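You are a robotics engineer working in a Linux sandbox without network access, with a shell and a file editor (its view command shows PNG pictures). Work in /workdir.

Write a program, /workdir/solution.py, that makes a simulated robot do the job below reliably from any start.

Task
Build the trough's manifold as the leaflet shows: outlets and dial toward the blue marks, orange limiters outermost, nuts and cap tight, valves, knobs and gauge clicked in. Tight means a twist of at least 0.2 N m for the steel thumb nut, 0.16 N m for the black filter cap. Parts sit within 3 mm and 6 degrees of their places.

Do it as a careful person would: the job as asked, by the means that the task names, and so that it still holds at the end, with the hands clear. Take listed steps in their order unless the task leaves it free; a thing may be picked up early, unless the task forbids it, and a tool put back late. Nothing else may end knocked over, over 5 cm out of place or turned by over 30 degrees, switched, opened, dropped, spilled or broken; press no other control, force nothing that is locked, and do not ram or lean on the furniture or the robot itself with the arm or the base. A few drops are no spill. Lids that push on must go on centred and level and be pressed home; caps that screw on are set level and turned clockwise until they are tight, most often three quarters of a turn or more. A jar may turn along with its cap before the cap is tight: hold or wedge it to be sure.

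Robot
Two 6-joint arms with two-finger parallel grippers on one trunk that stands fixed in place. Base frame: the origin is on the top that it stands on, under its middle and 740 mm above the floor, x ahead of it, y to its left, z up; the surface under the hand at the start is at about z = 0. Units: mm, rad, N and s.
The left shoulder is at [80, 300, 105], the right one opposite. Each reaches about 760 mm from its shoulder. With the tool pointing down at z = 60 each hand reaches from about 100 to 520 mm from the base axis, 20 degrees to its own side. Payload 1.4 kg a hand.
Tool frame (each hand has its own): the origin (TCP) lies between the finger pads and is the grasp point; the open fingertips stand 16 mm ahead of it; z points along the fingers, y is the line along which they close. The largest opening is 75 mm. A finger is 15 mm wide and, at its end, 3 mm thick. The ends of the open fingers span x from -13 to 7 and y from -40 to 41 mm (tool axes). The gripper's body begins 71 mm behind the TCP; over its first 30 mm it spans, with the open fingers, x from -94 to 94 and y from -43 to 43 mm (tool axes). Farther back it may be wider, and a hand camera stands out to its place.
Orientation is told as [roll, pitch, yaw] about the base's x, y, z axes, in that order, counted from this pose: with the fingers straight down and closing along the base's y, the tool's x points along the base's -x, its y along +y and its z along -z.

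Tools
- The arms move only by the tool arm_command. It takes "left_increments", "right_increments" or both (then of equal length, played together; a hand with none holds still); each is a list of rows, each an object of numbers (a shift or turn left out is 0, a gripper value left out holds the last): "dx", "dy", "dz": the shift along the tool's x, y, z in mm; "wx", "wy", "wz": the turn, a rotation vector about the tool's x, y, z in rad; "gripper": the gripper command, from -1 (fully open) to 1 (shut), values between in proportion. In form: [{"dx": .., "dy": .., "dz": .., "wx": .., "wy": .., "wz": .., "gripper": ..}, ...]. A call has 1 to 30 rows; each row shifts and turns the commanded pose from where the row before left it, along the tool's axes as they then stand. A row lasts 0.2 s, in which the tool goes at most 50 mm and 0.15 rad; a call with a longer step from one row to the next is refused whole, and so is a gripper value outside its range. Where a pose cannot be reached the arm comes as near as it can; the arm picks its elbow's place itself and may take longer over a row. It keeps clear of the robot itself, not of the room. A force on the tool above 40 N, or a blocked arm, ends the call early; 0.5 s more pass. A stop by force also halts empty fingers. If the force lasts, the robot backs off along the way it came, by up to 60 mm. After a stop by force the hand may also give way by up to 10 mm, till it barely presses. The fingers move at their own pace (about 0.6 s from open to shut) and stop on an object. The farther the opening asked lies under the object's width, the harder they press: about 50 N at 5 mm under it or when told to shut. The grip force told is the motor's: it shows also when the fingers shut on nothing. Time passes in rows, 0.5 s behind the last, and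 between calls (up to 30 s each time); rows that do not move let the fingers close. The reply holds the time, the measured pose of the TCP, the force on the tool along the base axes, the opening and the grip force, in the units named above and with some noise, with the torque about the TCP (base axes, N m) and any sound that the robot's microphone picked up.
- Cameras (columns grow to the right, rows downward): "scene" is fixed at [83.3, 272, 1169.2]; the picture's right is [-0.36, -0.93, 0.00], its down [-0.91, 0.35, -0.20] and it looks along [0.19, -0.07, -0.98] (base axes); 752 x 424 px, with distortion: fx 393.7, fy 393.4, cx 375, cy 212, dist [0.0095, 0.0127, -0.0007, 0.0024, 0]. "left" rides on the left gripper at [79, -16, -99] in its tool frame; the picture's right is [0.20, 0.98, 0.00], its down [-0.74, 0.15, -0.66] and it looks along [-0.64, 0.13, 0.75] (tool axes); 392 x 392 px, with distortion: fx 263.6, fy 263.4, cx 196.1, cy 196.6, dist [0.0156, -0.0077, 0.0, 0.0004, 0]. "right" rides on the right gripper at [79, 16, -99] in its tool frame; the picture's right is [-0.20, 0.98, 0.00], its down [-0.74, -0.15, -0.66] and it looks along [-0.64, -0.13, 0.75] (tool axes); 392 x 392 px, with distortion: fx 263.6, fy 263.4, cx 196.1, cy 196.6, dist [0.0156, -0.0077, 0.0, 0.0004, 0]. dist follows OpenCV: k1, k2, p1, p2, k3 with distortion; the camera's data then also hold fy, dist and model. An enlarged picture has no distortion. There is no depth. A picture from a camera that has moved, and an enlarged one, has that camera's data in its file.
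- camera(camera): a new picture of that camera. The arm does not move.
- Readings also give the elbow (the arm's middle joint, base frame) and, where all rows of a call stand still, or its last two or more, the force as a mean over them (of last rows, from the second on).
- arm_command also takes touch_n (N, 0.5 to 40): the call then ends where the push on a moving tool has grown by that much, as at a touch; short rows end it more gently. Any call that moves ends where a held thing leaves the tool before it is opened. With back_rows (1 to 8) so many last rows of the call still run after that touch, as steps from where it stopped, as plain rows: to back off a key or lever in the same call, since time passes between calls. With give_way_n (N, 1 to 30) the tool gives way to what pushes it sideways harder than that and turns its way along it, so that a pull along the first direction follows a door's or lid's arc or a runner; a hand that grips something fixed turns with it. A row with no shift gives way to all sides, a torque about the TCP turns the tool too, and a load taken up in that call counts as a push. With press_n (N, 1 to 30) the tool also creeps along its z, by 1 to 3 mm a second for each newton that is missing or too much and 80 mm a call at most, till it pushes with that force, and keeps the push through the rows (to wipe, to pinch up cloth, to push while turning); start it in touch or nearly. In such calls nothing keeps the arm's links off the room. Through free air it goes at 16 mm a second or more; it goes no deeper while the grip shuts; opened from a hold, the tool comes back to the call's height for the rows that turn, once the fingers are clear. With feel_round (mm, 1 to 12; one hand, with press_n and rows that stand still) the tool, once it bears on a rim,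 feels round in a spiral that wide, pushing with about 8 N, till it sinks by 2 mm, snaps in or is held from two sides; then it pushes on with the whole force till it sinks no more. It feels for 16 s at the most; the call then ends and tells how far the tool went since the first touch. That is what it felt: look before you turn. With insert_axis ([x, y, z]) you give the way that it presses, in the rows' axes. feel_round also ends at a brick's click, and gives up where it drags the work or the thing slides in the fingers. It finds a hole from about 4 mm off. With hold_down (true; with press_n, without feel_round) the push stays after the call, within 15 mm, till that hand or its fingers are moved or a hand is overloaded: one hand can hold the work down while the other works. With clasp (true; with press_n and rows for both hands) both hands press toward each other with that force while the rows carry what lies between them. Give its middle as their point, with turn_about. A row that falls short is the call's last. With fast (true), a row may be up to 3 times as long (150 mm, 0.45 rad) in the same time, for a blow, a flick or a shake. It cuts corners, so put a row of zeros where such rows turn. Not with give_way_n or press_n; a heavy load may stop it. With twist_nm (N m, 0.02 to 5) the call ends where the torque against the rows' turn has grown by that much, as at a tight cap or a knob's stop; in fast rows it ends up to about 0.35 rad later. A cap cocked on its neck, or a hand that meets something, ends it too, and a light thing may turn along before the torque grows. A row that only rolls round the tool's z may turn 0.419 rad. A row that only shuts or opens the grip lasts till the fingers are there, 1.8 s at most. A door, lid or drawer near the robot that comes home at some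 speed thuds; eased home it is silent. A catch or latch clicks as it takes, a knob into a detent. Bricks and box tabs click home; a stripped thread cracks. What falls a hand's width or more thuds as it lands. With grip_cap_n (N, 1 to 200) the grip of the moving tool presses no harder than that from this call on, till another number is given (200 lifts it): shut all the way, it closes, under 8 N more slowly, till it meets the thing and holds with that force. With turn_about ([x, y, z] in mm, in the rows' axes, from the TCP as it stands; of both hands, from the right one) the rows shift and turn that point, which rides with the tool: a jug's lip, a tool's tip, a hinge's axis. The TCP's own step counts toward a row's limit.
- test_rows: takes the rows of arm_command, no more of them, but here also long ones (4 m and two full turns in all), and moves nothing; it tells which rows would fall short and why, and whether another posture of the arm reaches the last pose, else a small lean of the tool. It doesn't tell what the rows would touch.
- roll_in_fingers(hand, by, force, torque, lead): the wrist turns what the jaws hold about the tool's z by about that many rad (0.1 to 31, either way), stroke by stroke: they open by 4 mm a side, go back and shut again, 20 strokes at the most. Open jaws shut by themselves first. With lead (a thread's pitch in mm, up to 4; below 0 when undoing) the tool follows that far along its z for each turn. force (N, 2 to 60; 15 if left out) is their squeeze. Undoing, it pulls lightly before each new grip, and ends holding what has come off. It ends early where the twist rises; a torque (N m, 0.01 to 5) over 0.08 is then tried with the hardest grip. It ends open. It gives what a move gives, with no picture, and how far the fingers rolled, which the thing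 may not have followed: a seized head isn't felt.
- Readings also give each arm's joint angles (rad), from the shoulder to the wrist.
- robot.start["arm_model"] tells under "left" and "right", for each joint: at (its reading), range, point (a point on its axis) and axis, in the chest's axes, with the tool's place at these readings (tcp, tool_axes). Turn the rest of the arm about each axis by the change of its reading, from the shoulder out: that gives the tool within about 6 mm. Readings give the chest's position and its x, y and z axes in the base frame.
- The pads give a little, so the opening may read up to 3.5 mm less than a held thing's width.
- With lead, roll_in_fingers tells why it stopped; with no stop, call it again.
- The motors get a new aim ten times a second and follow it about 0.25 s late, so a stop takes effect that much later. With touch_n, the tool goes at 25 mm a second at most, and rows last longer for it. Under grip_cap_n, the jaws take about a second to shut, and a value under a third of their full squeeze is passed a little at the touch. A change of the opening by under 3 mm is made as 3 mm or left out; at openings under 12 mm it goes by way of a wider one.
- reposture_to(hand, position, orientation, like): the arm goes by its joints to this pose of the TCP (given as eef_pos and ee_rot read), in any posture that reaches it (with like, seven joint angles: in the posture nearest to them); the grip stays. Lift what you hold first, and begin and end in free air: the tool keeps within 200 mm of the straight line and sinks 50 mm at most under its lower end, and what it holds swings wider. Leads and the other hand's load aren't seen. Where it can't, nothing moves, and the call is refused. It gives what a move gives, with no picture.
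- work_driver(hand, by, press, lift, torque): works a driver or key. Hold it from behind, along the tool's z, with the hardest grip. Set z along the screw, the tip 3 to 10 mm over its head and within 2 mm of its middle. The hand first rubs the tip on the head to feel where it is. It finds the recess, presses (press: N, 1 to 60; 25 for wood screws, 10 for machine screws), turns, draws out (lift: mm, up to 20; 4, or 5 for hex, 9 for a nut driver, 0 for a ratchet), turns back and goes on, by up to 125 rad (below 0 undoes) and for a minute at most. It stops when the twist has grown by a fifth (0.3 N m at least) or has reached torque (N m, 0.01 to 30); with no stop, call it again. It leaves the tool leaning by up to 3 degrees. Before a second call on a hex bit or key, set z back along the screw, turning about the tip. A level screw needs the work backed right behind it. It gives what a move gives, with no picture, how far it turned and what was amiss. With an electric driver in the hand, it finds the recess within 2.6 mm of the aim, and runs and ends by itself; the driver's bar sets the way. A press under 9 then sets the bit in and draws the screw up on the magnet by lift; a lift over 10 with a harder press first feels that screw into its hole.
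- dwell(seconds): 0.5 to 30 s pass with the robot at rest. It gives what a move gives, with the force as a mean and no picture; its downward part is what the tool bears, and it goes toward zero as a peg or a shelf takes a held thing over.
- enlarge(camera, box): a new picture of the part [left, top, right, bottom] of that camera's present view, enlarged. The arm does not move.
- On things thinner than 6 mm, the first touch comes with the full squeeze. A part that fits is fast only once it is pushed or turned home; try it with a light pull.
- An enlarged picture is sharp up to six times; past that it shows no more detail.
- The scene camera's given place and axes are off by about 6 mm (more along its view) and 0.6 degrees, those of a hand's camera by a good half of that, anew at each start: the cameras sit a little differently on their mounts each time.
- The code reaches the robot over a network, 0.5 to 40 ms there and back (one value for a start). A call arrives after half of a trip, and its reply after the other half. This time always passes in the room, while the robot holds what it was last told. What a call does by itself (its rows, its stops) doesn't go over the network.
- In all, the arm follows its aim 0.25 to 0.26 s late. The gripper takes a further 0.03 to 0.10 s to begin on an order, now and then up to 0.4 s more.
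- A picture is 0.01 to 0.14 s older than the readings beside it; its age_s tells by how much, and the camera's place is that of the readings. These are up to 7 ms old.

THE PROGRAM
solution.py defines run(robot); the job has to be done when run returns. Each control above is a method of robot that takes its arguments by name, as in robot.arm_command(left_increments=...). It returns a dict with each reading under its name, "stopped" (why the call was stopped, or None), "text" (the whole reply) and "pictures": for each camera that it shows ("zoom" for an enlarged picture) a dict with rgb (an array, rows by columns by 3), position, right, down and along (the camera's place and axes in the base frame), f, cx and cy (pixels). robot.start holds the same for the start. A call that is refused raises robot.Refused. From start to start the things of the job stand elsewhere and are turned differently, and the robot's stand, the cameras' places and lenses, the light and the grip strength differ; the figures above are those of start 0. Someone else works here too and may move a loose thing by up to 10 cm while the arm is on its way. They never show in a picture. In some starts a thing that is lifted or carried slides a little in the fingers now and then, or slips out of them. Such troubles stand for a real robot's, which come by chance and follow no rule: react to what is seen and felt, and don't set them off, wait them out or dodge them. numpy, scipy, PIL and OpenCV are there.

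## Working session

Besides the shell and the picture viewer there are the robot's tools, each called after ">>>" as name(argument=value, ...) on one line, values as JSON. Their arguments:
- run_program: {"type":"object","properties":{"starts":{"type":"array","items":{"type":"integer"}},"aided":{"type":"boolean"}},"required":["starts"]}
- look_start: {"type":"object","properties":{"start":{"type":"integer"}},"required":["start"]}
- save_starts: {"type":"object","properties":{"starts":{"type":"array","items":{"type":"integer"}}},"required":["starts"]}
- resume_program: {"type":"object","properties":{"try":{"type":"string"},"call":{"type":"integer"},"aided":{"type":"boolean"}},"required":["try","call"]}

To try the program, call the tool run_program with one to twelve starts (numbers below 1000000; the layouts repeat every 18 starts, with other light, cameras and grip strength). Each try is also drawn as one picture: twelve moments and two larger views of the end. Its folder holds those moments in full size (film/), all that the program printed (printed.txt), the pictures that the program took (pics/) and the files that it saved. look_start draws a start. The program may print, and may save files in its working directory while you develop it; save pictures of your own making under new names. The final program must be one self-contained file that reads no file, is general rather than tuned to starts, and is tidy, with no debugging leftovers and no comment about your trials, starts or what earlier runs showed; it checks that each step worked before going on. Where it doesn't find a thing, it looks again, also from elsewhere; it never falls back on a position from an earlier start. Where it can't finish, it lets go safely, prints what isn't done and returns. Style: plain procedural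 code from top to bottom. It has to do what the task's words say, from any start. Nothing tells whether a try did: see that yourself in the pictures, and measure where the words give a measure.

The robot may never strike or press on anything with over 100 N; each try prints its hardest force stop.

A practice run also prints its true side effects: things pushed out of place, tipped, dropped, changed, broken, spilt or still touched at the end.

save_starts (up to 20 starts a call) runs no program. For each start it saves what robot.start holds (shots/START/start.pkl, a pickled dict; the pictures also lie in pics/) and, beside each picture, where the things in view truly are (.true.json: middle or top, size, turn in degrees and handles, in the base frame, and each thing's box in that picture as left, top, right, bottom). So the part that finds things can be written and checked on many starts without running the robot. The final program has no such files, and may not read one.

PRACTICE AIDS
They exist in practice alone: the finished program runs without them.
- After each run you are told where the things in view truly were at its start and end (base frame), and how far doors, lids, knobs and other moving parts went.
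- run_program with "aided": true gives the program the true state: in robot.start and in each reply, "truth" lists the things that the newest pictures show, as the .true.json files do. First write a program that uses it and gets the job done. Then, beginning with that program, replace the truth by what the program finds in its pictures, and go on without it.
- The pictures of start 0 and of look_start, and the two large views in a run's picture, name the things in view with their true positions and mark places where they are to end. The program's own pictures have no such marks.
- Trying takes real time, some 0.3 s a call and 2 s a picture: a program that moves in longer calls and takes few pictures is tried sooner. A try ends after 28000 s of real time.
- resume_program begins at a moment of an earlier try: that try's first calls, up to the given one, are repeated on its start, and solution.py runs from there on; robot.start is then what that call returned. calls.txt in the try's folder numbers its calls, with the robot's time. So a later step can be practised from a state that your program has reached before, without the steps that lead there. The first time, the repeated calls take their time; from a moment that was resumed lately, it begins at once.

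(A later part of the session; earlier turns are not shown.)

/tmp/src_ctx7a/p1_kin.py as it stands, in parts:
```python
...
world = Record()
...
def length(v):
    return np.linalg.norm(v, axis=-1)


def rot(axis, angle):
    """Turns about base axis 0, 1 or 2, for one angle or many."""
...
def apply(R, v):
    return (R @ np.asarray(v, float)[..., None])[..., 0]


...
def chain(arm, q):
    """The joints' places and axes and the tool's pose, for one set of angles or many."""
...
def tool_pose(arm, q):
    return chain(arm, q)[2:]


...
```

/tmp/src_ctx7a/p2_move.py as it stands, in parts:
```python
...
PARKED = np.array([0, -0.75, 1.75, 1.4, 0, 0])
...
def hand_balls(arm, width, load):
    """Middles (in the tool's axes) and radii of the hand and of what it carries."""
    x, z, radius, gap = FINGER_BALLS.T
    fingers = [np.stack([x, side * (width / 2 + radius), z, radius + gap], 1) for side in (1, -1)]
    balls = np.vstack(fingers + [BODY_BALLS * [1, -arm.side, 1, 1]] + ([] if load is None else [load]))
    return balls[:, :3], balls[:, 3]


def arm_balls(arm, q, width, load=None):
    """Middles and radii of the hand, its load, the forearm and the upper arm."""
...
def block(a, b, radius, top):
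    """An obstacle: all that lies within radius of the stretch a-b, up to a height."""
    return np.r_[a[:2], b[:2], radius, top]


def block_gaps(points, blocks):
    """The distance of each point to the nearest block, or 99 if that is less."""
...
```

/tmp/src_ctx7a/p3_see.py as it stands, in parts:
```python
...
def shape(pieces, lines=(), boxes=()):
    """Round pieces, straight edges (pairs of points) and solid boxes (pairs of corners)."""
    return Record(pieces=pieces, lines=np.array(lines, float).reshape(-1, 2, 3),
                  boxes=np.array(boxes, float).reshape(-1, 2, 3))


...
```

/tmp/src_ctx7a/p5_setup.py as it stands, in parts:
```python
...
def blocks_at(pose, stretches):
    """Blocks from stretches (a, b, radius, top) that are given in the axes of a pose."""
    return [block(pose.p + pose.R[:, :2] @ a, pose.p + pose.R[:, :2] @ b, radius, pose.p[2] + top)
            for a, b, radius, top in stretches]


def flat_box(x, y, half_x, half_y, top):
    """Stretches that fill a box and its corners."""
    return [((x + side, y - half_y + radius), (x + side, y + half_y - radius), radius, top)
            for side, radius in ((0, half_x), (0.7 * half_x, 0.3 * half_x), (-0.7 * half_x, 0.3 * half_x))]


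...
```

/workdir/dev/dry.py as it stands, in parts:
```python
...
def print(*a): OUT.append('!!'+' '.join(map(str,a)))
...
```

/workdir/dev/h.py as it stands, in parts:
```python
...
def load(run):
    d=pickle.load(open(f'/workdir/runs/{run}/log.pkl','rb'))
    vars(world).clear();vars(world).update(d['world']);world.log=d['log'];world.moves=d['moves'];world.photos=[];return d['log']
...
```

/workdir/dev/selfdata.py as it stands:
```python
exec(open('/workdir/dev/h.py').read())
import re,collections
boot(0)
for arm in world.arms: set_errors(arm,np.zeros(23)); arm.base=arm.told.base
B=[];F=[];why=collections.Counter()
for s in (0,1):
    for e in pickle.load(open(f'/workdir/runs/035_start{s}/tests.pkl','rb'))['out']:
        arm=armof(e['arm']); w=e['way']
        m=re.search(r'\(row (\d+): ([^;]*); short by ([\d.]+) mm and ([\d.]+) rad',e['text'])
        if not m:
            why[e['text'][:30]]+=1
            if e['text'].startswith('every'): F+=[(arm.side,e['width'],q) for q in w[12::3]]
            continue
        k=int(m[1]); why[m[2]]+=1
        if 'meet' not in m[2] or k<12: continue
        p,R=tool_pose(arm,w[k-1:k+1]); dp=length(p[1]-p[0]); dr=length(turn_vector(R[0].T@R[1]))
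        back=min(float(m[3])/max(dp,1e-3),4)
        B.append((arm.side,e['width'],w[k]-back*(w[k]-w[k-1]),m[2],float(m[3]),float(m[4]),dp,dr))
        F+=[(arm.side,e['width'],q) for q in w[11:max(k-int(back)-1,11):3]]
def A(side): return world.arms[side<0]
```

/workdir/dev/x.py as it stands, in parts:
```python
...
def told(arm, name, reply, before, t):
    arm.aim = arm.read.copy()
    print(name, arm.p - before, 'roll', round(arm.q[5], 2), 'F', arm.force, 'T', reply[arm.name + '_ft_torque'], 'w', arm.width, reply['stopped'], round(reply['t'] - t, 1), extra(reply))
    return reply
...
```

View /workdir/runs/035_start0/film.png

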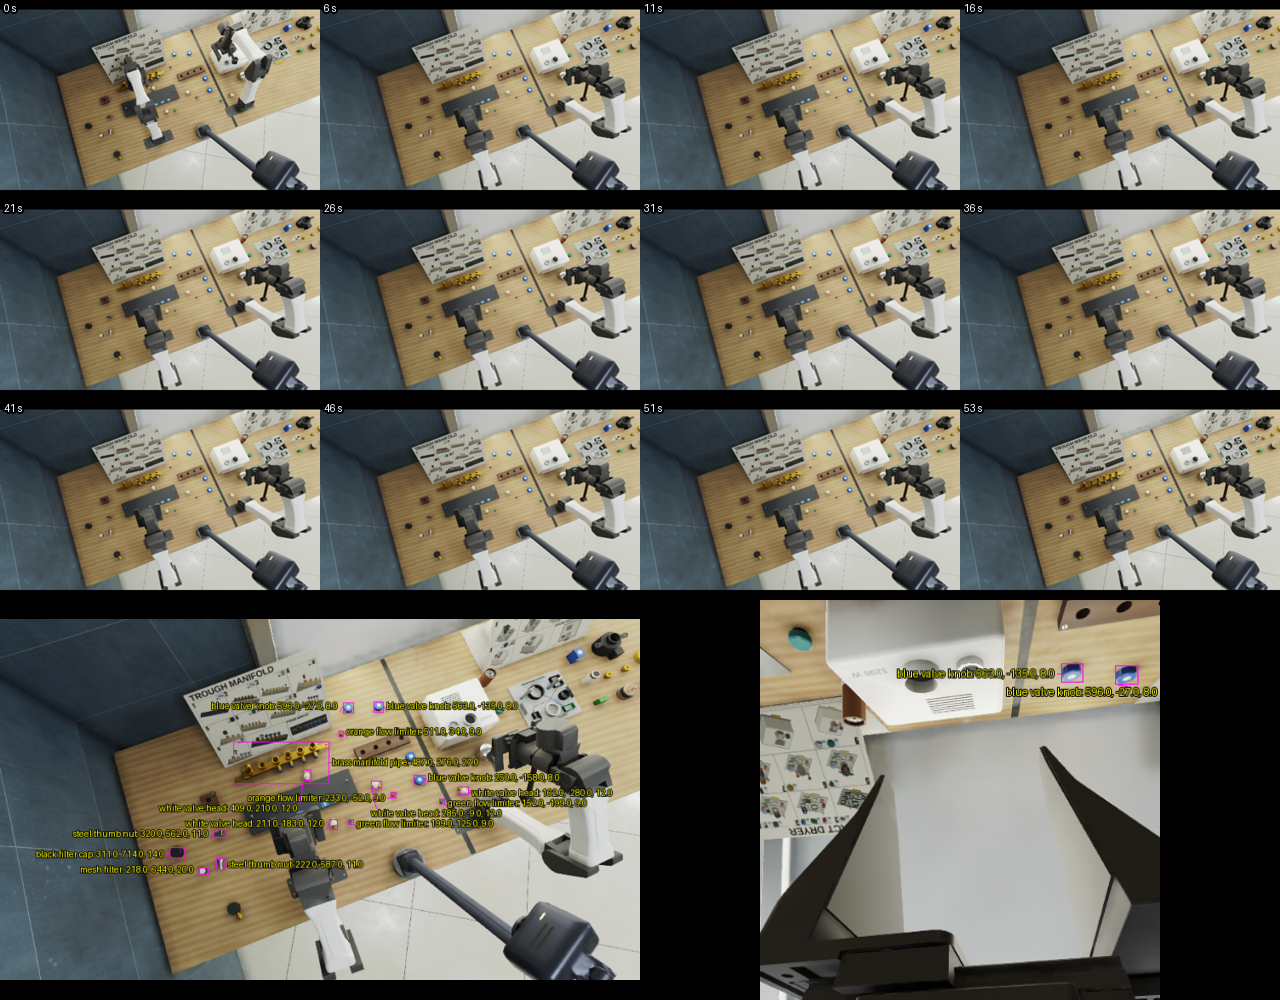

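```bash
cd /workdir; cat > /tmp/t11.py <<'EOF'
exec(open('/workdir/dev/selfdata.py').read())
def pack(L):
    side=np.array([b[0] for b in L]); w=np.array([b[1] for b in L]); q=np.array([b[2] for b in L])
    # mirror right arm onto left
    q=np.where(side[:,None]>0,q,q*[-1,1,1,1,-1,-1]); return q,np.round(w)
arm=world.arms[0]
qb,wb=pack(B); qf,wf=pack(F[::2]); oth=np.array(['other' in b[3] for b in B])
def geo(q,w):
    places,_,p,R=chain(arm,q)
    M=np.zeros((len(q),57,3)); 
    for u in np.unique(w):
        m,r=hand_balls(arm,u,None); k=w==u; M[k]=p[k,None]+m@np.swapaxes(R[k],1,2)
    return places,M,r
def box(P,c,h):
    d=abs(P-c)-h; return length(np.maximum(d,0))+np.minimum(d.max(-1),0)
def seg(P,a,b):
    d=b-a; t=np.clip(((P-a)*d).sum(-1)/(d*d).sum(-1),0,1); return length(P-a-t[...,None]*d)
def cyl(P,c,r,top):
    a=length(P[...,:2]-c)-r; b=P[...,2]-top; return np.hypot(np.maximum(a,0),np.maximum(b,0))+np.minimum(np.maximum(a,b),0)
names='plate_h plate_m base_r base_top sh_r up_r0 up_r1 foot_r foot_top mast_r mast_x fing body0 body4 body5 cam cam7 fore'.split()
x0=np.array([10,15,54,80,55,42,42,56,100,44,-5, 0,0,0,0,0,0,50.])
def terms(x,G):
    places,M,r=G; v=dict(zip(names,x))
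    r=r+np.r_[[v['fing']]*48,[v['body0']]*4,v['body4'],v['body5'],v['cam'],v['cam7'],v['cam7']]
    fore=np.linspace(places[:,2],places[:,3],5,axis=1)
    P=np.concatenate([M,fore],1); rr=np.r_[r,[v['fore']]*5]
    t={}
    t['plate']=np.minimum(*[box(M,np.array([60,s*300,0]),np.array([35,100,v['plate_h']])) for s in (1,-1)])-r-v['plate_m']
    t['base']=cyl(M,np.array([60,300]),v['base_r'],v['base_top'])-r
    t['sh']=length(M-places[:,1:2])-r-v['sh_r']
    u=np.linspace(0,1,9)[None,:,None]; up=places[:,1:2]*(1-u)+places[:,2:3]*u
    t['up']=(length(M[:,:,None]-up[:,None])-np.interp(u.ravel(),[0,1],[v['up_r0'],v['up_r1']])).min(-1)-r
    t['foot']=cyl(P,np.array([0,0]),v['foot_r'],v['foot_top'])-rr
    t['mast']=cyl(P,np.array([v['mast_x'],0]),v['mast_r'],900)-rr
    return t
def gap(x,G): return np.min([t.min(1) for t in terms(x,G).values()],0)
near=(tool_pose(arm,qb)[0][:,1]>-120)&~oth
Gb=geo(qb[near],wb[near]); Gf=geo(qf,wf); k=gap(x0,Gf)<25; Gf=geo(qf[k],wf[k])
def res(x): return np.r_[gap(x,Gb),np.minimum(gap(x,Gf),0),(x-x0)/10]
r=least_squares(res,x0,loss='soft_l1',f_scale=3,max_nfev=30); x=r.x
print(dict(zip(names,x.round(1).tolist())))
t=terms(x,Gb); g=gap(x,Gb); print(np.percentile(g,[0,2,10,50,90,98,100]))
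which=np.argmin([v.min(1) for v in t.values()],0)
for i,n in enumerate(t):
    k=which==i
    ball=t[n][k].argmin(1); ball=np.where(ball<48,-1,ball-48)
    for b in np.unique(ball):
        if (ball==b).sum()>4: print(n,b,(ball==b).sum(),np.percentile(g[k][ball==b],[0,10,50,90,100]).round())
EOF
time python /tmp/t11.py
```

```text
{'plate_h': 57.5, 'plate_m': 32.7, 'base_r': 55.8, 'base_top': 80.0, 'sh_r': 58.2, 'up_r0': 80.1, 'up_r1': 38.6, 'foot_r': 80.0, 'foot_top': 99.2, 'mast_r': 40.4, 'mast_x': 3.7, 'fing': -30.1, 'body0': -39.2, 'body4': -43.3, 'body5': -51.6, 'cam': -36.6, 'cam7': -39.4, 'fore': 14.9}
[-28.98 -12.18  -6.71   0.4    7.51  12.96  45.43]
plate -1 235 [-24.  -5.   1.   8.  40.]
plate 2 7 [-3. -1.  4. 12. 17.]
plate 6 92 [-29. -13.  -2.   8.  42.]
up -1 330 [-9. -4. -0.  3. 13.]
up 0 12 [-7. -6. -3.  1.  2.]
up 1 21 [-4. -3.  1.  4. 10.]
up 2 46 [-5. -3.  0.  5. 10.]
up 3 34 [-7. -5. -2.  6. 10.]
up 4 40 [-4. -2.  0.  2.  3.]
up 5 42 [-2. -1. -0.  1.  6.]
up 6 629 [-16.  -8.   1.   8.  15.]
up 8 10 [-4. -4.  1.  5.  6.]
foot -1 74 [-15.  -9.   2.  10.  24.]
foot 6 16 [-16.  -9.   3.  10.  23.]
mast -1 29 [-17. -10.   4.  14.  44.]
mast 6 7 [-21. -11.   2.   7.  11.]
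mast 13 6 [ 6. 11. 21. 28. 28.]
real	1m31.878s
user	1m26.020s
sys	0m7.278s
```

```bash
cd /workdir; cat > dev/selffit.py <<'EOF'
exec(open('/workdir/dev/selfdata.py').read())
def pack(L):
    side=np.array([b[0] for b in L]); w=np.array([b[1] for b in L]); q=np.array([b[2] for b in L])
    return np.where(side[:,None]>0,q,q*[-1,1,1,1,-1,-1]),w
arm=world.arms[0]
k=[b for b in B if 'other' not in b[3]]
qb,wb=pack(k); qf,wf=pack(F)
q=np.vstack([qb,qf]); w=np.r_[wb,wf]; isb=np.arange(len(q))<len(qb)
places,_,p,R=chain(arm,q)
base=rot(2,q[:,0]); upper=base@rot(1,q[:,1]); I=np.broadcast_to(np.eye(3),base.shape); fore=upper@rot(1,q[:,2])
FR={'plate':(np.broadcast_to([60.,300,0],p.shape),I),'oplate':(np.broadcast_to([60.,-300,0],p.shape),I),'w':(0*p,I),'base':(places[:,0],base),'up':(places[:,1],upper)}
# hand spheres: x,y,z,r,opening factor
H=np.array([[0,3,8,8,1],[0,-3,8,8,-1],[-15,6,-20,18,1],[-15,-6,-20,18,-1],[-65,10,-52,18,1],[-65,-10,-52,18,-1],[-10,10,-52,18,1],[-10,-10,-52,18,-1],
 [-22,22,-84,26,0],[-22,-22,-84,26,0],[-68,22,-84,26,0],[-68,-22,-84,26,0],[-44,0,-120,38,0],[-44,0,-165,38,0],[79,-30,-99,20,0],[79,0,-99,20,0],[90,-16,-110,20,0],[40,-13,-112,16,0]],float)
C=[('plate',[0,-70,10],[0,70,10],45),('plate',[0,0,20],[0,0,60],50),('base',[20,-15,105],[20,15,105],45),('up',[0,0,0],[0,0,130],45),('up',[0,0,130],[0,0,264],35),('w',[0,0,0],[0,0,60],50),('w',[0,0,0],[0,0,900],35),('oplate',[0,-70,10],[0,70,10],45),('oplate',[0,0,20],[0,0,60],50)]
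Cp=np.array([a+b+[r] for _,a,b,r in C],float)
if len(sys.argv)>1 and sys.argv[1]=='cont': H,Cp=pickle.load(open('/tmp/hc.pkl','rb'))
def fwd(H,Cp,idx):
    loc=H[None,:,:3]+np.outer(w[idx]/2,H[:,4])[...,None]*Y
    M=p[idx,None]+loc@np.swapaxes(R[idx],1,2); out=[]
    for (f,*_),c in zip(C,Cp):
        o,A_=FR[f]; L=(M-o[idx,None])@A_[idx]; d=c[3:6]-c[:3]; t=np.clip((L-c[:3])@d/(d@d),0,1); v=L-c[:3]-t[...,None]*d; n=length(v)
        out.append((n-c[6]-H[:,3],v/n[...,None],t,A_[idx]))
    return out
g0=np.min([o[0].min(1) for o in fwd(H,Cp,np.arange(len(q)))],0)
use=np.flatnonzero(isb|(g0<25)); print(len(use))
m=[np.zeros_like(H),np.zeros_like(Cp)]; s=[np.zeros_like(H),np.zeros_like(Cp)]; rng=np.random.default_rng(0)
N=2500
for it in range(N):
    idx=rng.choice(use,700); out=fwd(H,Cp,idx); G=np.stack([o[0] for o in out],1); T=3*(1-it/N)+0.3
    g=G.min((1,2)); W=np.exp(-(G-g[:,None,None])/T); W/=W.sum((1,2),keepdims=True)
    e=np.where(isb[idx],g,np.minimum(g,0)); e=e/np.sqrt(1+(e/3)**2); W*=e[:,None,None]
    dH=np.zeros_like(H); dC=np.zeros_like(Cp)
    for j,(gg,n,t,A_) in enumerate(out):
        wn=W[:,j,:,None]*n; dC[j,:3]=-(wn*(1-t[...,None])).sum((0,1)); dC[j,3:6]=-(wn*t[...,None]).sum((0,1)); dC[j,6]=-W[:,j].sum()
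        dH[:,:3]+=(wn@np.swapaxes(A_,1,2)@R[idx]).sum(0); dH[:,3]-=W[:,j].sum(0)
    lr=0.35*(1-it/N)+0.02
    for P_,d,mm,ss in zip((H,Cp),(dH,dC),m,s):
        mm[:]=0.9*mm+0.1*d; ss[:]=0.99*ss+0.01*d*d; P_-=lr*mm/(np.sqrt(ss/(1-0.99**(it+1)))+1)
pickle.dump((H,Cp),open('/tmp/hc.pkl','wb'))
G=np.stack([o[0] for o in fwd(H,Cp,np.flatnonzero(isb))],1); g=G.min((1,2)); print(np.percentile(g,[0,1,5,25,50,75,95,99,100]))
jj,ii=np.unravel_index(G.reshape(len(g),-1).argmin(1),G.shape[1:])
for i,h in enumerate(H): print(h.round(),(ii==i).sum(),np.percentile(g[ii==i],[2,98]).round() if (ii==i).any() else '')
for j,c in enumerate(Cp): print(C[j][0],c.round(),(jj==j).sum(),np.percentile(g[jj==j],[2,98]).round() if (jj==j).any() else '')
for i in np.argsort(-g)[:14]: print(round(g[i]),qb[i],p[i].round(),k[i][4:6])
EOF
time python dev/selffit.py
```

```text
7750
[-19.66 -10.41  -4.5   -1.37   0.15   1.8    5.54  12.19 144.7 ]
[ 2.  3. 10.  6.  1.] 85 [-8.  7.]
[ 1. -5. 11.  3. -1.] 89 [-8. 11.]
[-15.  -4. -32.  24.   1.] 64 [-13.   6.]
[-30.  -4. -25.  12.  -1.] 28 [-4.  6.]
[-77.  13. -61.  17.   1.] 108 [-7. 16.]
[-77. -11. -63.  19.  -1.] 133 [-12.   8.]
[ -5.  12. -65.  16.   1.] 119 [-3.  5.]
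[ -5. -13. -60.  16.  -1.] 82 [-3. 10.]
[-17.  20. -76.  26.   0.] 34 [-3.  5.]
[-41. -17. -72.  27.   0.] 17 [-4.  5.]
[-61.  -1. -87.  37.   0.] 56 [-3. 24.]
[-76. -28. -77.  18.   0.] 40 [-2. 20.]
[ -44.   -0. -142.   28.    0.] 75 [-3.  5.]
[ -76.   22. -206.   23.    0.] 16 [-16. 111.]
[  90.  -29. -113.    5.    0.] 246 [-6.  6.]
[  79.  -17. -105.   13.    0.] 117 [-8.  6.]
[  90.  -14. -112.   10.    0.] 374 [-6.  7.]
[  57.  -12. -121.    9.    0.] 22 [-6.  8.]
plate [  6. -78.  37.   2.  78.  36.  37.] 333 [-12.  10.]
plate [ -8. -16.  32. -12.   2.  69.  38.] 8 [-2.  6.]
base [ 22.  -2. 104.   7.  10. 103.  47.] 838 [-4.  6.]
up [  5.   4.  39. -36.  -6. 110.  44.] 267 [-4.  4.]
up [  1.  -1.  95.   0.   5. 264.  37.] 60 [-3.  5.]
w [ 14.  -1.  28. -11.   1.  82.  42.] 122 [-10.  30.]
w [-12.  11.   2. -65. -32. 896.  16.] 26 [-16.  89.]
oplate [-10. -72.  30.  12.  83.  41.  32.] 49 [-17.   7.]
oplate [ 1.  2. 20. -6. -0. 60. 47.] 2 [-0.  0.]
145 [ 0.93 -1.17  0.45 -1.43 -0.82 -1.3 ] [-383. -141.  245.] (3.0, 0.0)
51 [-1.73 -0.12  2.31  1.15 -0.69 -1.58] [103. 115.  47.] (4.0, 0.017)
42 [-1.78 -0.23  2.27  1.1  -1.2  -0.85] [163.  97. 139.] (11.0, 0.052)
34 [-1.81 -0.31  2.51  0.44 -1.04  1.41] [167.  44. 150.] (5.0, 0.017)
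33 [-1.81 -0.21  2.08  1.2  -0.53  1.87] [118.  35. 153.] (3.0, 0.017)
33 [-1.81 -0.2   2.07  1.2  -0.67 -0.41] [100.  90. 133.] (6.0, 0.017)
31 [-1.6   0.04  2.68  0.41 -1.17  1.63] [225. 107.  72.] (4.0, 0.017)
30 [-1.68 -0.1   2.54  0.65 -0.54  1.89] [156.  68.  24.] (9.0, 0.017)
25 [-1.77 -0.26  2.54  0.33 -0.99  1.45] [171.  34. 133.] (6.0, 0.017)
23 [-1.78 -0.17  2.18  1.29 -0.99  0.28] [171. 118. 169.] (4.0, 0.035)
19 [-1.85 -0.14  2.24  1.38 -0.29  0.55] [ 96. 171.  92.] (4.0, 0.035)
18 [-1.51  0.29  2.73  0.11 -0.92  1.06] [226. 144. -21.] (8.0, 0.035)
18 [-1.73 -0.12  2.43  0.98 -1.36 -1.85] [180.  78.  97.] (4.0, 0.017)
17 [-1.87 -0.24  2.25  1.15 -0.34  1.71] [91. 74. 95.] (5.0, 0.017)
real	0m44.652s
user	0m44.553s
sys	0m0.191s
```

```bash
cd /workdir; python - <<'EOF'
s=open('dev/selffit.py').read()
s=s.replace("[40,-13,-112,16,0]],float)","[40,-13,-112,16,0],[0,0,0,35,0],[0,0,74,35,0],[0,0,0,35,0],[-30,0,120,35,0],[-60,0,200,35,0],[-60,0,60,35,0]],float)\nwr=fore@rot(1,q[:,3]); HF=[(p,R)]*18+[(places[:,3],wr)]*2+[(places[:,2],fore)]*4\nHO=np.stack([f[0] for f in HF],1); HR=np.stack([f[1] for f in HF],1)")
s=s.replace("M=p[idx,None]+loc@np.swapaxes(R[idx],1,2); out=[]","M=HO[idx]+apply(HR[idx],loc); out=[]")
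s=s.replace("out.append((n-c[6]-H[:,3],","out.append((n-c[6]-H[:,3]+(np.arange(len(H))>=20)*(999 if f in ('up','base') else 0),")
s=s.replace("dH[:,:3]+=(wn@np.swapaxes(A_,1,2)@R[idx]).sum(0)","dH[:,:3]+=apply(np.swapaxes(HR[idx],-1,-2),wn@np.swapaxes(A_,1,2)).sum(0)")
s=s.replace("('w',[0,0,0],[0,0,900],35)","('w',[0,0,0],[0,0,500],35)")
open('dev/selffit.py','w').write(s)
EOF
time python dev/selffit.py
```

```text
7967
[-19.41  -9.33  -4.55  -1.43   0.05   1.66   5.05   9.51  16.58]
[2. 3. 8. 7. 1.] 85 [-9.  7.]
[ 2. -5. 10.  3. -1.] 91 [-8. 12.]
[-12.  -2. -28.  20.   1.] 53 [-9.  5.]
[-30.  -4. -25.  11.  -1.] 27 [-4.  6.]
[-76.  12. -60.  16.   1.] 106 [-7.  9.]
[-77. -11. -63.  18.  -1.] 137 [-12.   8.]
[ -6.  12. -66.  14.   1.] 124 [-3.  5.]
[ -5. -12. -60.  15.  -1.] 79 [-3.  6.]
[-16.  20. -74.  24.   0.] 35 [-3.  4.]
[-42. -16. -72.  27.   0.] 17 [-3.  5.]
[-61.  -1. -87.  36.   0.] 51 [-3.  5.]
[-77. -28. -77.  16.   0.] 35 [-2.  3.]
[ -41.   -2. -117.   29.    0.] 27 [-2.  6.]
[ -44.   -0. -151.   26.    0.] 44 [-1.  2.]
[  89.  -28. -113.    4.    0.] 246 [-5.  5.]
[  79.  -17. -105.   12.    0.] 122 [-9.  5.]
[  90.  -14. -112.    8.    0.] 362 [-6.  6.]
[  60.  -12. -122.    8.    0.] 27 [-12.  12.]
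[-53.  11.  61.  49.   0.] 23 [-7. 10.]
[-7.  5. 68. 35.  0.] 13 [-2.  3.]
[-0. -0.  0. 35.  0.] 0 
[-29.   3. 118.  32.   0.] 0 
[-60.   4. 200.  30.   0.] 0 
[-54. -31.  42.  63.   0.] 1 [3. 3.]
plate [  6. -78.  37.   1.  78.  36.  39.] 329 [-12.  10.]
plate [ -8. -16.  32. -11.   4.  65.  39.] 7 [-2.  6.]
base [ 21.  -2. 104.   7.  10. 103.  49.] 838 [-4.  5.]
up [  6.   4.  38. -32.  -5. 113.  44.] 273 [-4.  4.]
up [  2.  -0.  96.   0.   4. 264.  37.] 57 [-3.  5.]
w [16. -2. 31. -8.  0. 82. 41.] 108 [-8. 10.]
w [  6.  32.  10. -65. -37. 488.  13.] 41 [-8. 16.]
oplate [-14. -72.  31.  12.  82.  42.  34.] 50 [-17.   7.]
oplate [ 1.  2. 20. -6. -1. 60. 47.] 2 [-0.  0.]
17 [-1.48 -0.15  2.87 -0.8  -0.44 -1.9 ] [125. -65. 100.] (9.0, 0.035)
16 [-2.39 -0.37  2.03  0.83 -0.99  0.3 ] [-12.  33. 242.] (9.0, 0.035)
15 [-1.23  0.02  2.38  0.04  0.24 -1.27] [107. -77.  48.] (6.0, 0.017)
12 [ 1.91 -0.22  2.36  1.27 -0.2   0.55] [-27. 379.  66.] (4.0, 0.0)
12 [-1.62 -0.89  2.63  1.06  0.3   1.39] [ 46. 159.  54.] (7.0, 0.017)
11 [-1.4   0.77  1.27  1.42  0.98  0.09] [-13. -72.  88.] (10.0, 0.035)
11 [ 2.49 -0.85  2.71  0.87 -0.9  -0.94] [-109.  294.   67.] (6.0, 0.035)
10 [ 2.03 -0.55  2.67  0.63 -1.13 -0.48] [-132.  370.   86.] (5.0, 0.035)
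10 [ 2.1   0.02  2.43  1.28 -0.16  0.9 ] [-29. 334.  39.] (5.0, 0.035)
10 [-0.06 -0.18  2.73  1.06  1.07 -0.67] [119. 137.  95.] (4.0, 0.017)
10 [-1.42  0.1   2.09 -0.14  0.5  -1.03] [  14. -159.  160.] (8.0, 0.017)
10 [-1.51  0.29  2.73  0.11 -0.92  1.06] [226. 144. -21.] (8.0, 0.035)
10 [ 0.55 -0.66  2.7   0.61 -1.34 -0.49] [ 91. 504. 123.] (6.0, 0.017)
10 [-1.21  0.02  2.35  0.93  0.55 -1.26] [14. 73. 47.] (5.0, 0.0)
real	1m17.449s
user	1m17.132s
sys	0m0.198s
```

```bash
cd /workdir; cat > dev/selffit2.py <<'EOF'
exec(open('/workdir/dev/selfdata.py').read())
def pack(L):
    side=np.array([b[0] for b in L]); w=np.array([b[1] for b in L]); q=np.array([b[2] for b in L])
    return np.where(side[:,None]>0,q,q*[-1,1,1,1,-1,-1]),w
arm=world.arms[0]
k=[b for b in B if 'other' not in b[3]]
qb,wb=pack(k); qf,wf=pack(F)
q=np.vstack([qb,qf]); w=np.r_[wb,wf]; isb=np.arange(len(q))<len(qb)
places,_,p,R=chain(arm,q)
base=rot(2,q[:,0]); upper=base@rot(1,q[:,1]); I=np.broadcast_to(np.eye(3),base.shape); fore=upper@rot(1,q[:,2]); wr=fore@rot(1,q[:,3])
FR={'plate':(np.broadcast_to([60.,300,0],p.shape),I),'oplate':(np.broadcast_to([60.,-300,0],p.shape),I),'w':(0*p,I),'base':(places[:,0],base),'up':(places[:,1],upper)}
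m,r=hand_balls(arm,0,None); sel=[0,2,5,8,12,14,17,19,20,21,22,23]
H=[[*m[i+o],r[i+o],s] for o,s in ((0,1),(24,-1)) for i in sel]+[[*m[i],r[i],0] for i in range(48,57)]+[[88,-30,-110,10,0],[90,0,-112,10,0],[70,-30,-90,10,0],[70,0,-90,10,0]]
nh=len(H); H=np.array(H+[[0,0,0,35,0],[0,0,74,35,0],[-40,0,74,35,0],[-60,0,200,35,0],[-60,0,60,35,0]],float); H0=H.copy()
HF=[(p,R)]*nh+[(places[:,3],wr)]*3+[(places[:,2],fore)]*2
HO=np.stack([f[0] for f in HF],1); HR=np.stack([f[1] for f in HF],1)
C=[('plate',[0,0,0],[30,95,60],5),('base',[10,0,100],[25,25,20],20),('up',[0,0,30],[20,20,40],20),('up',[0,0,150],[10,10,120],20),('w',[0,0,0],[25,25,95],20),('w',[0,0,0],[10,10,900],20),('oplate',[0,0,0],[30,95,60],5)]
Cp=np.array([a+b+[r] for _,a,b,r in C],float)
def fwd(H,Cp,idx):
    loc=H[None,:,:3]+np.outer(w[idx]/2,H[:,4])[...,None]*Y
    M=HO[idx]+apply(HR[idx],loc); out=[]
    for (f,*_),c in zip(C,Cp):
        o,A_=FR[f]; L=(M-o[idx,None])@A_[idx]-c[:3]; d=abs(L)-c[3:6]; v=np.maximum(d,0); n=length(v); ins=n==0
        dirn=np.where(ins[...,None],d==d.max(-1,keepdims=True),v/(n[...,None]+1e-9))
        out.append((n+np.minimum(d.max(-1),0)-c[6]-H[:,3]+(np.arange(len(H))>=nh+3)*(999 if f in ('up','base') else 0),dirn,np.sign(L),A_[idx]))
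    return out
g0=np.min([o[0].min(1) for o in fwd(H,Cp,np.arange(len(q)))],0)
use=np.flatnonzero(isb|(g0<20)); print(len(use))
m=[np.zeros_like(H),np.zeros_like(Cp)]; s=[np.zeros_like(H),np.zeros_like(Cp)]; rng=np.random.default_rng(0)
N=2000; FIXED=len(sys.argv)>1
for it in range(N):
    idx=rng.choice(use,500); out=fwd(H,Cp,idx); G=np.stack([o[0] for o in out],1); T=2*(1-it/N)+0.3
    g=G.min((1,2)); W=np.exp(-(G-g[:,None,None])/T); W/=W.sum((1,2),keepdims=True)
    e=np.where(isb[idx],g,np.minimum(g,0)); e=e/np.sqrt(1+(e/3)**2); W*=e[:,None,None]
    dH=np.zeros_like(H); dC=np.zeros_like(Cp)
    for j,(gg,n,sg,A_) in enumerate(out):
        wn=W[:,j,:,None]*n; dC[j,:3]=-(wn*sg).sum((0,1)); dC[j,3:6]=-wn.sum((0,1)); dC[j,6]=-W[:,j].sum()
        dH[:,:3]+=apply(np.swapaxes(HR[idx],-1,-2),(wn*sg)@np.swapaxes(A_,1,2)).sum(0); dH[:,3]-=W[:,j].sum(0)
    dH+=0.1*(H-H0); dH[:,4]=0
    lr=0.3*(1-it/N)+0.02
    for P_,d,mm,ss in zip((H,Cp),(dH,dC),m,s):
        mm[:]=0.9*mm+0.1*d; ss[:]=0.99*ss+0.01*d*d; P_-=lr*mm/(np.sqrt(ss/(1-0.99**(it+1)))+1)
    Cp[:,3:]=np.maximum(Cp[:,3:],0); H[:,3]=np.maximum(H[:,3],0)
pickle.dump((H,Cp),open('/tmp/hc2.pkl','wb'))
G=np.stack([o[0] for o in fwd(H,Cp,np.flatnonzero(isb))],1); g=G.min((1,2)); print(np.percentile(g,[0,1,5,25,50,75,95,99,100]))
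jj,ii=np.unravel_index(G.reshape(len(g),-1).argmin(1),G.shape[1:])
for i,h in enumerate(H):
    if (ii==i).sum()>4: print(i,H0[i,:4].round(),h[:4].round(),(ii==i).sum(),np.percentile(g[ii==i],[2,98]).round())
for j,c in enumerate(Cp): print(C[j][0],c.round(),(jj==j).sum(),np.percentile(g[jj==j],[2,98]).round() if (jj==j).any() else '')
for i in np.argsort(-g)[:6]: print(round(g[i]),qb[i],p[i].round(),k[i][4:6])
EOF
time python dev/selffit2.py
```

```text
6796
[-30.2  -10.4   -4.49  -1.32   0.15   1.72   6.3   10.49  60.27]
0 [ 6.  2. 14.  2.] [13.  5. 13.  2.] 61 [-8.  9.]
1 [-6.  2. 14.  2.] [-6.  1. 17.  3.] 15 [-19.   7.]
4 [  1.   6. -22.   7.] [  2.   9. -25.  10.] 41 [-5.  6.]
5 [-33.   6. -22.   8.] [-32.   9. -20.  10.] 13 [-3.  6.]
6 [-44.   8. -36.  11.] [-45.   9. -35.  13.] 8 [-5.  7.]
7 [-30.  10. -52.  13.] [-30.  12. -53.  15.] 7 [-3.  5.]
9 [ -4.  11. -66.  14.] [ -4.  14. -66.  18.] 123 [-4.  5.]
10 [-74.  10. -60.  13.] [-72.  14. -62.  19.] 38 [-7.  8.]
11 [-89.  10. -64.  13.] [-86.  16. -63.  15.] 46 [-7.  5.]
12 [ 6. -2. 14.  2.] [ 8. -2. 13.  2.] 31 [-17.  14.]
13 [-6. -2. 14.  2.] [-7. -1. 14.  2.] 10 [-4.  5.]
14 [-13.  -2.   6.   4.] [-14.  -8.   9.   5.] 38 [-9. 13.]
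16 [  1.  -6. -22.   7.] [  5.  -6. -19.  11.] 28 [-4. 11.]
17 [-33.  -6. -22.   8.] [-32.  -8. -24.  10.] 13 [-6.  6.]
19 [-30. -10. -52.  13.] [-31. -13. -53.  16.] 15 [-3.  8.]
20 [-58. -10. -52.  13.] [-60. -14. -54.  16.] 32 [-3.  6.]
21 [ -4. -11. -66.  14.] [ -2. -14. -63.  18.] 71 [-3.  8.]
22 [-74. -10. -60.  13.] [-76. -11. -57.  15.] 6 [-24.   5.]
23 [-89. -10. -64.  13.] [-86. -18. -66.  14.] 96 [-10.  10.]
24 [-22. -22. -84.  30.] [-22. -19. -83.  26.] 8 [-5.  1.]
25 [-22.  22. -84.  30.] [-22.  20. -82.  30.] 34 [-4.  7.]
26 [-68. -22. -84.  30.] [-72. -20. -82.  29.] 56 [-5.  5.]
27 [-68.  22. -84.  30.] [-72.  17. -83.  28.] 37 [-4.  5.]
28 [ -44.    0. -120.   42.] [ -44.   -0. -119.   36.] 49 [-3.  5.]
29 [ -44.    0. -165.   48.] [ -44.    0. -167.   33.] 39 [-2.  1.]
30 [ 79. -16. -99.  26.] [  78.  -18. -112.   22.] 254 [-7.  8.]
32 [  18.  -10. -124.   16.] [  18.  -10. -123.   14.] 10 [-5.  7.]
33 [  88.  -30. -110.   10.] [  88.  -30. -114.   11.] 199 [-4.  7.]
34 [  90.    0. -112.   10.] [  95.  -13. -112.    9.] 236 [-4.  6.]
35 [ 70. -30. -90.  10.] [ 73. -28. -93.   6.] 30 [-7.  7.]
36 [ 70.   0. -90.  10.] [ 77.  -5. -93.   4.] 26 [-6.  6.]
39 [-40.   0.  74.  35.] [-49.  -2.  69.  41.] 21 [-14.  19.]
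plate [ 2. -1. -3. 24. 97. 57.  6.] 326 [-12.   8.]
base [  2.  -1. 102.  16.  27.   6.  22.] 112 [-4.  7.]
up [-6. -0. 20. 14.  1. 25. 36.] 1000 [-4.  5.]
up [ -2.  -1. 149.   8.   0. 121.  28.] 66 [-3.  4.]
w [ -7.  -1. -12.  16.   4.  83.  29.] 113 [-10.  13.]
w [-23.   2.   0.   9.   9. 900.   0.] 37 [-15.  31.]
oplate [10.  4. -1. 24. 99. 59.  0.] 51 [-21.   6.]
60 [ 0.93 -1.17  0.45 -1.43 -0.82 -1.3 ] [-383. -141.  245.] (3.0, 0.0)
20 [-1.68 -0.1   2.54  0.65 -0.54  1.89] [156.  68.  24.] (9.0, 0.017)
19 [-1.51  0.29  2.73  0.11 -0.92  1.06] [226. 144. -21.] (8.0, 0.035)
18 [-1.23  0.02  2.38  0.04  0.24 -1.27] [107. -77.  48.] (6.0, 0.017)
15 [-1.11 -0.14  2.48  0.8   0.47 -1.35] [43. 79. 37.] (3.0, 0.017)
14 [-1.2  -0.22  2.25  0.66  0.82  0.12] [ 43.  21. 116.] (5.0, 0.017)
real	1m23.356s
user	1m23.051s
sys	0m0.426s
```

```bash
cd /workdir; cat > /tmp/t12.py <<'EOF'
exec(open('/workdir/dev/selfdata.py').read())
BODY_BALLS = np.array([
    [-22, 22, -84, 30], [-22, -22, -84, 30], [-68, 22, -84, 30], [-68, -22, -84, 30],
    [-44, 0, -120, 40], [-44, 0, -165, 44], [82, 18, -108, 28], [48, 13, -116, 16], [18, 10, -124, 16]])
def comps(arm,q,width):
    middles, radii = arm_balls(arm, q, width)
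    out={}
    foot=lambda a:blocks_at(Record(p=a.told.base,R=np.eye(3)),flat_box(0,0,35,104,62))
    for n,b in dict(foot=[block((0, 0), (0, 0), 54, 100)],mast=[block((0, 0), (-10, 0), 44, 900)],plate=foot(arm),oplate=foot(arm.other),base=[block(arm.told.base,arm.told.base,44,125)]).items():
        g=(block_gaps(middles,b)-radii)[:-4]; out[n]=(g.min(),g.argmin())
    coarse = np.r_[1, 9,15, 21,23, 25, 33,39,45, 47:len(radii)]; hand = coarse[:-10]
    own = (length(middles[hand, None, :] - middles[None, -5:, :]) - radii[hand, None] - [40,40,44,52,52]); out['own%d'%own.min(0).argmin()]=(own.min(),hand[own.min(1).argmin()])
    om, orad = (balls[coarse] for balls in arm_balls(arm.other, PARKED, width))
    o = (length(middles[coarse, None, :] - om) - radii[coarse, None] - orad); out['other']=(o.min(),coarse[o.min(1).argmin()])
    return out
T=collections.defaultdict(list);bad=[]
for b in B:
    c=comps(A(b[0]),b[2],b[1]); k=min(c,key=lambda k:c[k][0]); i=c[k][1]
    T[(b[3][-10:],k,'finger' if i<48 else 'cam' if i==54 else 'body' if i<57 else 'arm')].append(c[k][0])
    if c[k][0]>13: bad.append((round(c[k][0]),k,int(i),b[0],round(b[1]),b[2],tool_pose(A(b[0]),b[2])[0].round(),b[3][-9:]))
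for k in sorted(T,key=str): 
    if len(T[k])>3: print(k,len(T[k]),np.percentile(T[k],[0,10,50,90,97,100]).round())
for b in sorted(bad,key=lambda b:-b[0])[:25]: print(*b)
for side,q in [(1,[-1.0,-.83,2.73,.68,-.48,-.79]),(1,[-2.05,-.61,2.63,1.02,-.29,1.68]),(1,[-1.39,.78,.99,1.38,.24,-1.44]),(1,[-.26,0,2.46,1.17,.34,-.52]),(1,[1.22,-.52,2.5,1.09,0,-.5]),(-1,[1.32,-.52,2.55,1.02,0,1.26]),(-1,[1.58,-.37,2.54,1.01,.22,-.93]),(-1,[1.96,-.62,2.45,1.27,0,-1.6]),(-1,[1.29,.73,1.16,.39,.62,.82])]:
    c=comps(A(side),np.array(q),40); print(side,q,tool_pose(A(side),q)[0].round(),sorted((round(v[0]),k,int(v[1])) for k,v in c.items())[:2])
EOF
python /tmp/t12.py
```

```text
("bot's body", 'base', 'cam') 7 [-22. -16. -12.  -8.  -8.  -7.]
("bot's body", 'foot', 'body') 5 [-30. -28. -18.  23.  27.  29.]
("bot's body", 'foot', 'cam') 18 [-32. -31. -18. -10.  -7.  -3.]
("bot's body", 'foot', 'finger') 48 [-28. -22. -15.   0.   1.   3.]
("bot's body", 'mast', 'arm') 16 [-29. -22. -10.   4.  19.  29.]
("bot's body", 'mast', 'body') 7 [-52. -39. -20.  -7.  -7.  -7.]
("bot's body", 'mast', 'cam') 14 [-69. -45. -37.  -5.  -2.  -1.]
("bot's body", 'mast', 'finger') 45 [-54. -43. -26. -14.  -5.  -2.]
("bot's body", 'oplate', 'cam') 7 [-26. -15.  -6.  -2.  -2.  -1.]
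("bot's body", 'oplate', 'finger') 37 [-47.  -9.   2.   8.   9.   9.]
("bot's body", 'own2', 'cam') 49 [-21. -19. -17. -10.  -4.  -2.]
("bot's body", 'own3', 'cam') 278 [-27. -23. -17. -10.  -7.   5.]
("bot's body", 'own4', 'body') 346 [-21. -19. -10.  -2.   3.   9.]
("bot's body", 'own4', 'cam') 359 [-21. -17. -14. -11.  -9.  -2.]
("bot's body", 'own4', 'finger') 221 [-11.  -6.  -2.   1.   7.  13.]
("bot's body", 'plate', 'body') 27 [-18. -14.  -2.   4.   7.   9.]
("bot's body", 'plate', 'cam') 69 [-41. -18. -13.  -4.  -1.   1.]
("bot's body", 'plate', 'finger') 139 [-20.  -5.   1.   7.   9.  13.]
(' other arm', 'mast', 'arm') 17 [-19. -16.   4.  35.  44.  48.]
(' other arm', 'oplate', 'finger') 11 [-0.  2. 11. 27. 28. 28.]
(' other arm', 'other', 'body') 32 [-33. -15.   1.  37.  42.  42.]
(' other arm', 'other', 'cam') 10 [-5. -4.  0.  7.  8.  8.]
(' other arm', 'other', 'finger') 56 [-17.  -1.  11.  23.  27.  41.]
48 mast 61 -1 30 [1.32 0.88 0.44 1.45 1.03 0.79] [301. 139. 207.] other arm
47 other 57 1 75 [-1.25  1.2   0.64  0.03  0.53  0.48] [ 225. -409.   89.] other arm
46 oplate 54 -1 30 [1.3  0.89 0.92 0.72 0.16 0.27] [232. 253.  47.] other arm
43 other 57 1 30 [-1.28  1.02  0.44  1.41  0.43  1.92] [ 190. -248.   99.] other arm
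42 other 53 -1 75 [ 1.23  0.9   0.93  0.63  0.56 -1.82] [378. 235. 125.] other arm
42 other 51 1 75 [-1.27  0.83  0.64  1.45  0.58  1.36] [ 155. -190.  134.] other arm
42 other 48 -1 30 [ 1.28  1.1   0.75  0.36 -0.35 -0.26] [208. 354.  38.] other arm
41 other 23 1 30 [-1.27  0.94  0.8   0.93  0.61  1.63] [ 182. -285.   74.] other arm
40 other 57 -1 75 [ 1.24  0.98  0.64  1.32 -0.67 -1.9 ] [170. 239.  74.] other arm
40 mast 60 1 75 [-1.32  0.68  0.92  1.26 -0.23 -1.05] [ 178. -165.  121.] other arm
38 other 51 1 30 [-1.28  0.91  0.59  1.23  0.01  0.68] [ 236. -203.  109.] other arm
37 other 50 -1 30 [ 1.28  0.97  0.51  1.34 -1.09  0.25] [ 53. 205. 187.] other arm
35 foot 57 -1 75 [ 1.51  0.29  2.73  0.11  0.92 -1.06] [ 226. -144.  -21.] ot's body
33 other 51 1 75 [-1.24  1.2   0.63 -0.18  0.31  1.66] [ 301. -425.  177.] other arm
32 mast 60 1 30 [-1.34  0.84  0.62  1.4   0.69 -0.13] [  57. -179.  161.] other arm
29 foot 53 1 75 [-1.6   0.04  2.68  0.41 -1.17  1.63] [225. 107.  72.] ot's body
29 mast 60 -1 30 [-0.93 -1.17  0.45 -1.43  0.82  1.3 ] [-383.  141.  245.] ot's body
28 oplate 1 1 75 [-1.25  1.03  0.56  1.35  0.99 -0.22] [  77. -202.  132.] other arm
28 other 53 1 75 [-1.24  0.92  0.88  0.52  0.08  1.62] [ 306. -315.  107.] other arm
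28 other 1 1 30 [-1.3   0.78  1.15  0.74  0.66  1.84] [ 145. -270.   65.] other arm
27 other 1 1 75 [-1.24  0.9   0.65  1.35  0.93  1.33] [ 125. -218.  133.] other arm
27 oplate 2 1 75 [-1.24  0.94  0.68  1.37  0.9   0.07] [  87. -181.  124.] other arm
27 other 15 -1 30 [ 1.25  1.07  0.67  0.38 -0.72  0.14] [157. 349. 107.] other arm
26 other 47 1 75 [-1.24  1.    0.89  0.17  0.62  1.3 ] [ 227. -376.  108.] other arm
26 other 25 -1 30 [ 1.25  1.01  0.65  1.   -1.31  0.57] [ 62. 231. 185.] other arm
1 [-1.0, -0.83, 2.73, 0.68, -0.48, -0.79] [196. 179.  45.] [(-6, 'plate', 54), (30, 'own4', 54)]
1 [-2.05, -0.61, 2.63, 1.02, -0.29, 1.68] [ 74. 132.  50.] [(3, 'plate', 41), (5, 'own4', 50)]
1 [-1.39, 0.78, 0.99, 1.38, 0.24, -1.44] [  60. -157.   78.] [(15, 'oplate', 25), (20, 'mast', 60)]
1 [-0.26, 0, 2.46, 1.17, 0.34, -0.52] [120. 205.  37.] [(4, 'plate', 0), (17, 'own4', 21)]
1 [1.22, -0.52, 2.5, 1.09, 0, -0.5] [120. 402.  49.] [(-3, 'plate', 9), (12, 'own3', 54)]
-1 [1.32, -0.52, 2.55, 1.02, 0, 1.26] [  55. -150.   39.] [(8, 'plate', 39), (22, 'own4', 49)]
-1 [1.58, -0.37, 2.54, 1.01, 0.22, -0.93] [ 130. -174.   35.] [(4, 'plate', 16), (25, 'own4', 48)]
-1 [1.96, -0.62, 2.45, 1.27, 0, -1.6] [  51. -163.   75.] [(7, 'plate', 5), (19, 'own4', 50)]
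-1 [1.29, 0.73, 1.16, 0.39, 0.62, 0.82] [294. 258. 111.] [(36, 'other', 54), (49, 'base', 57)]
```

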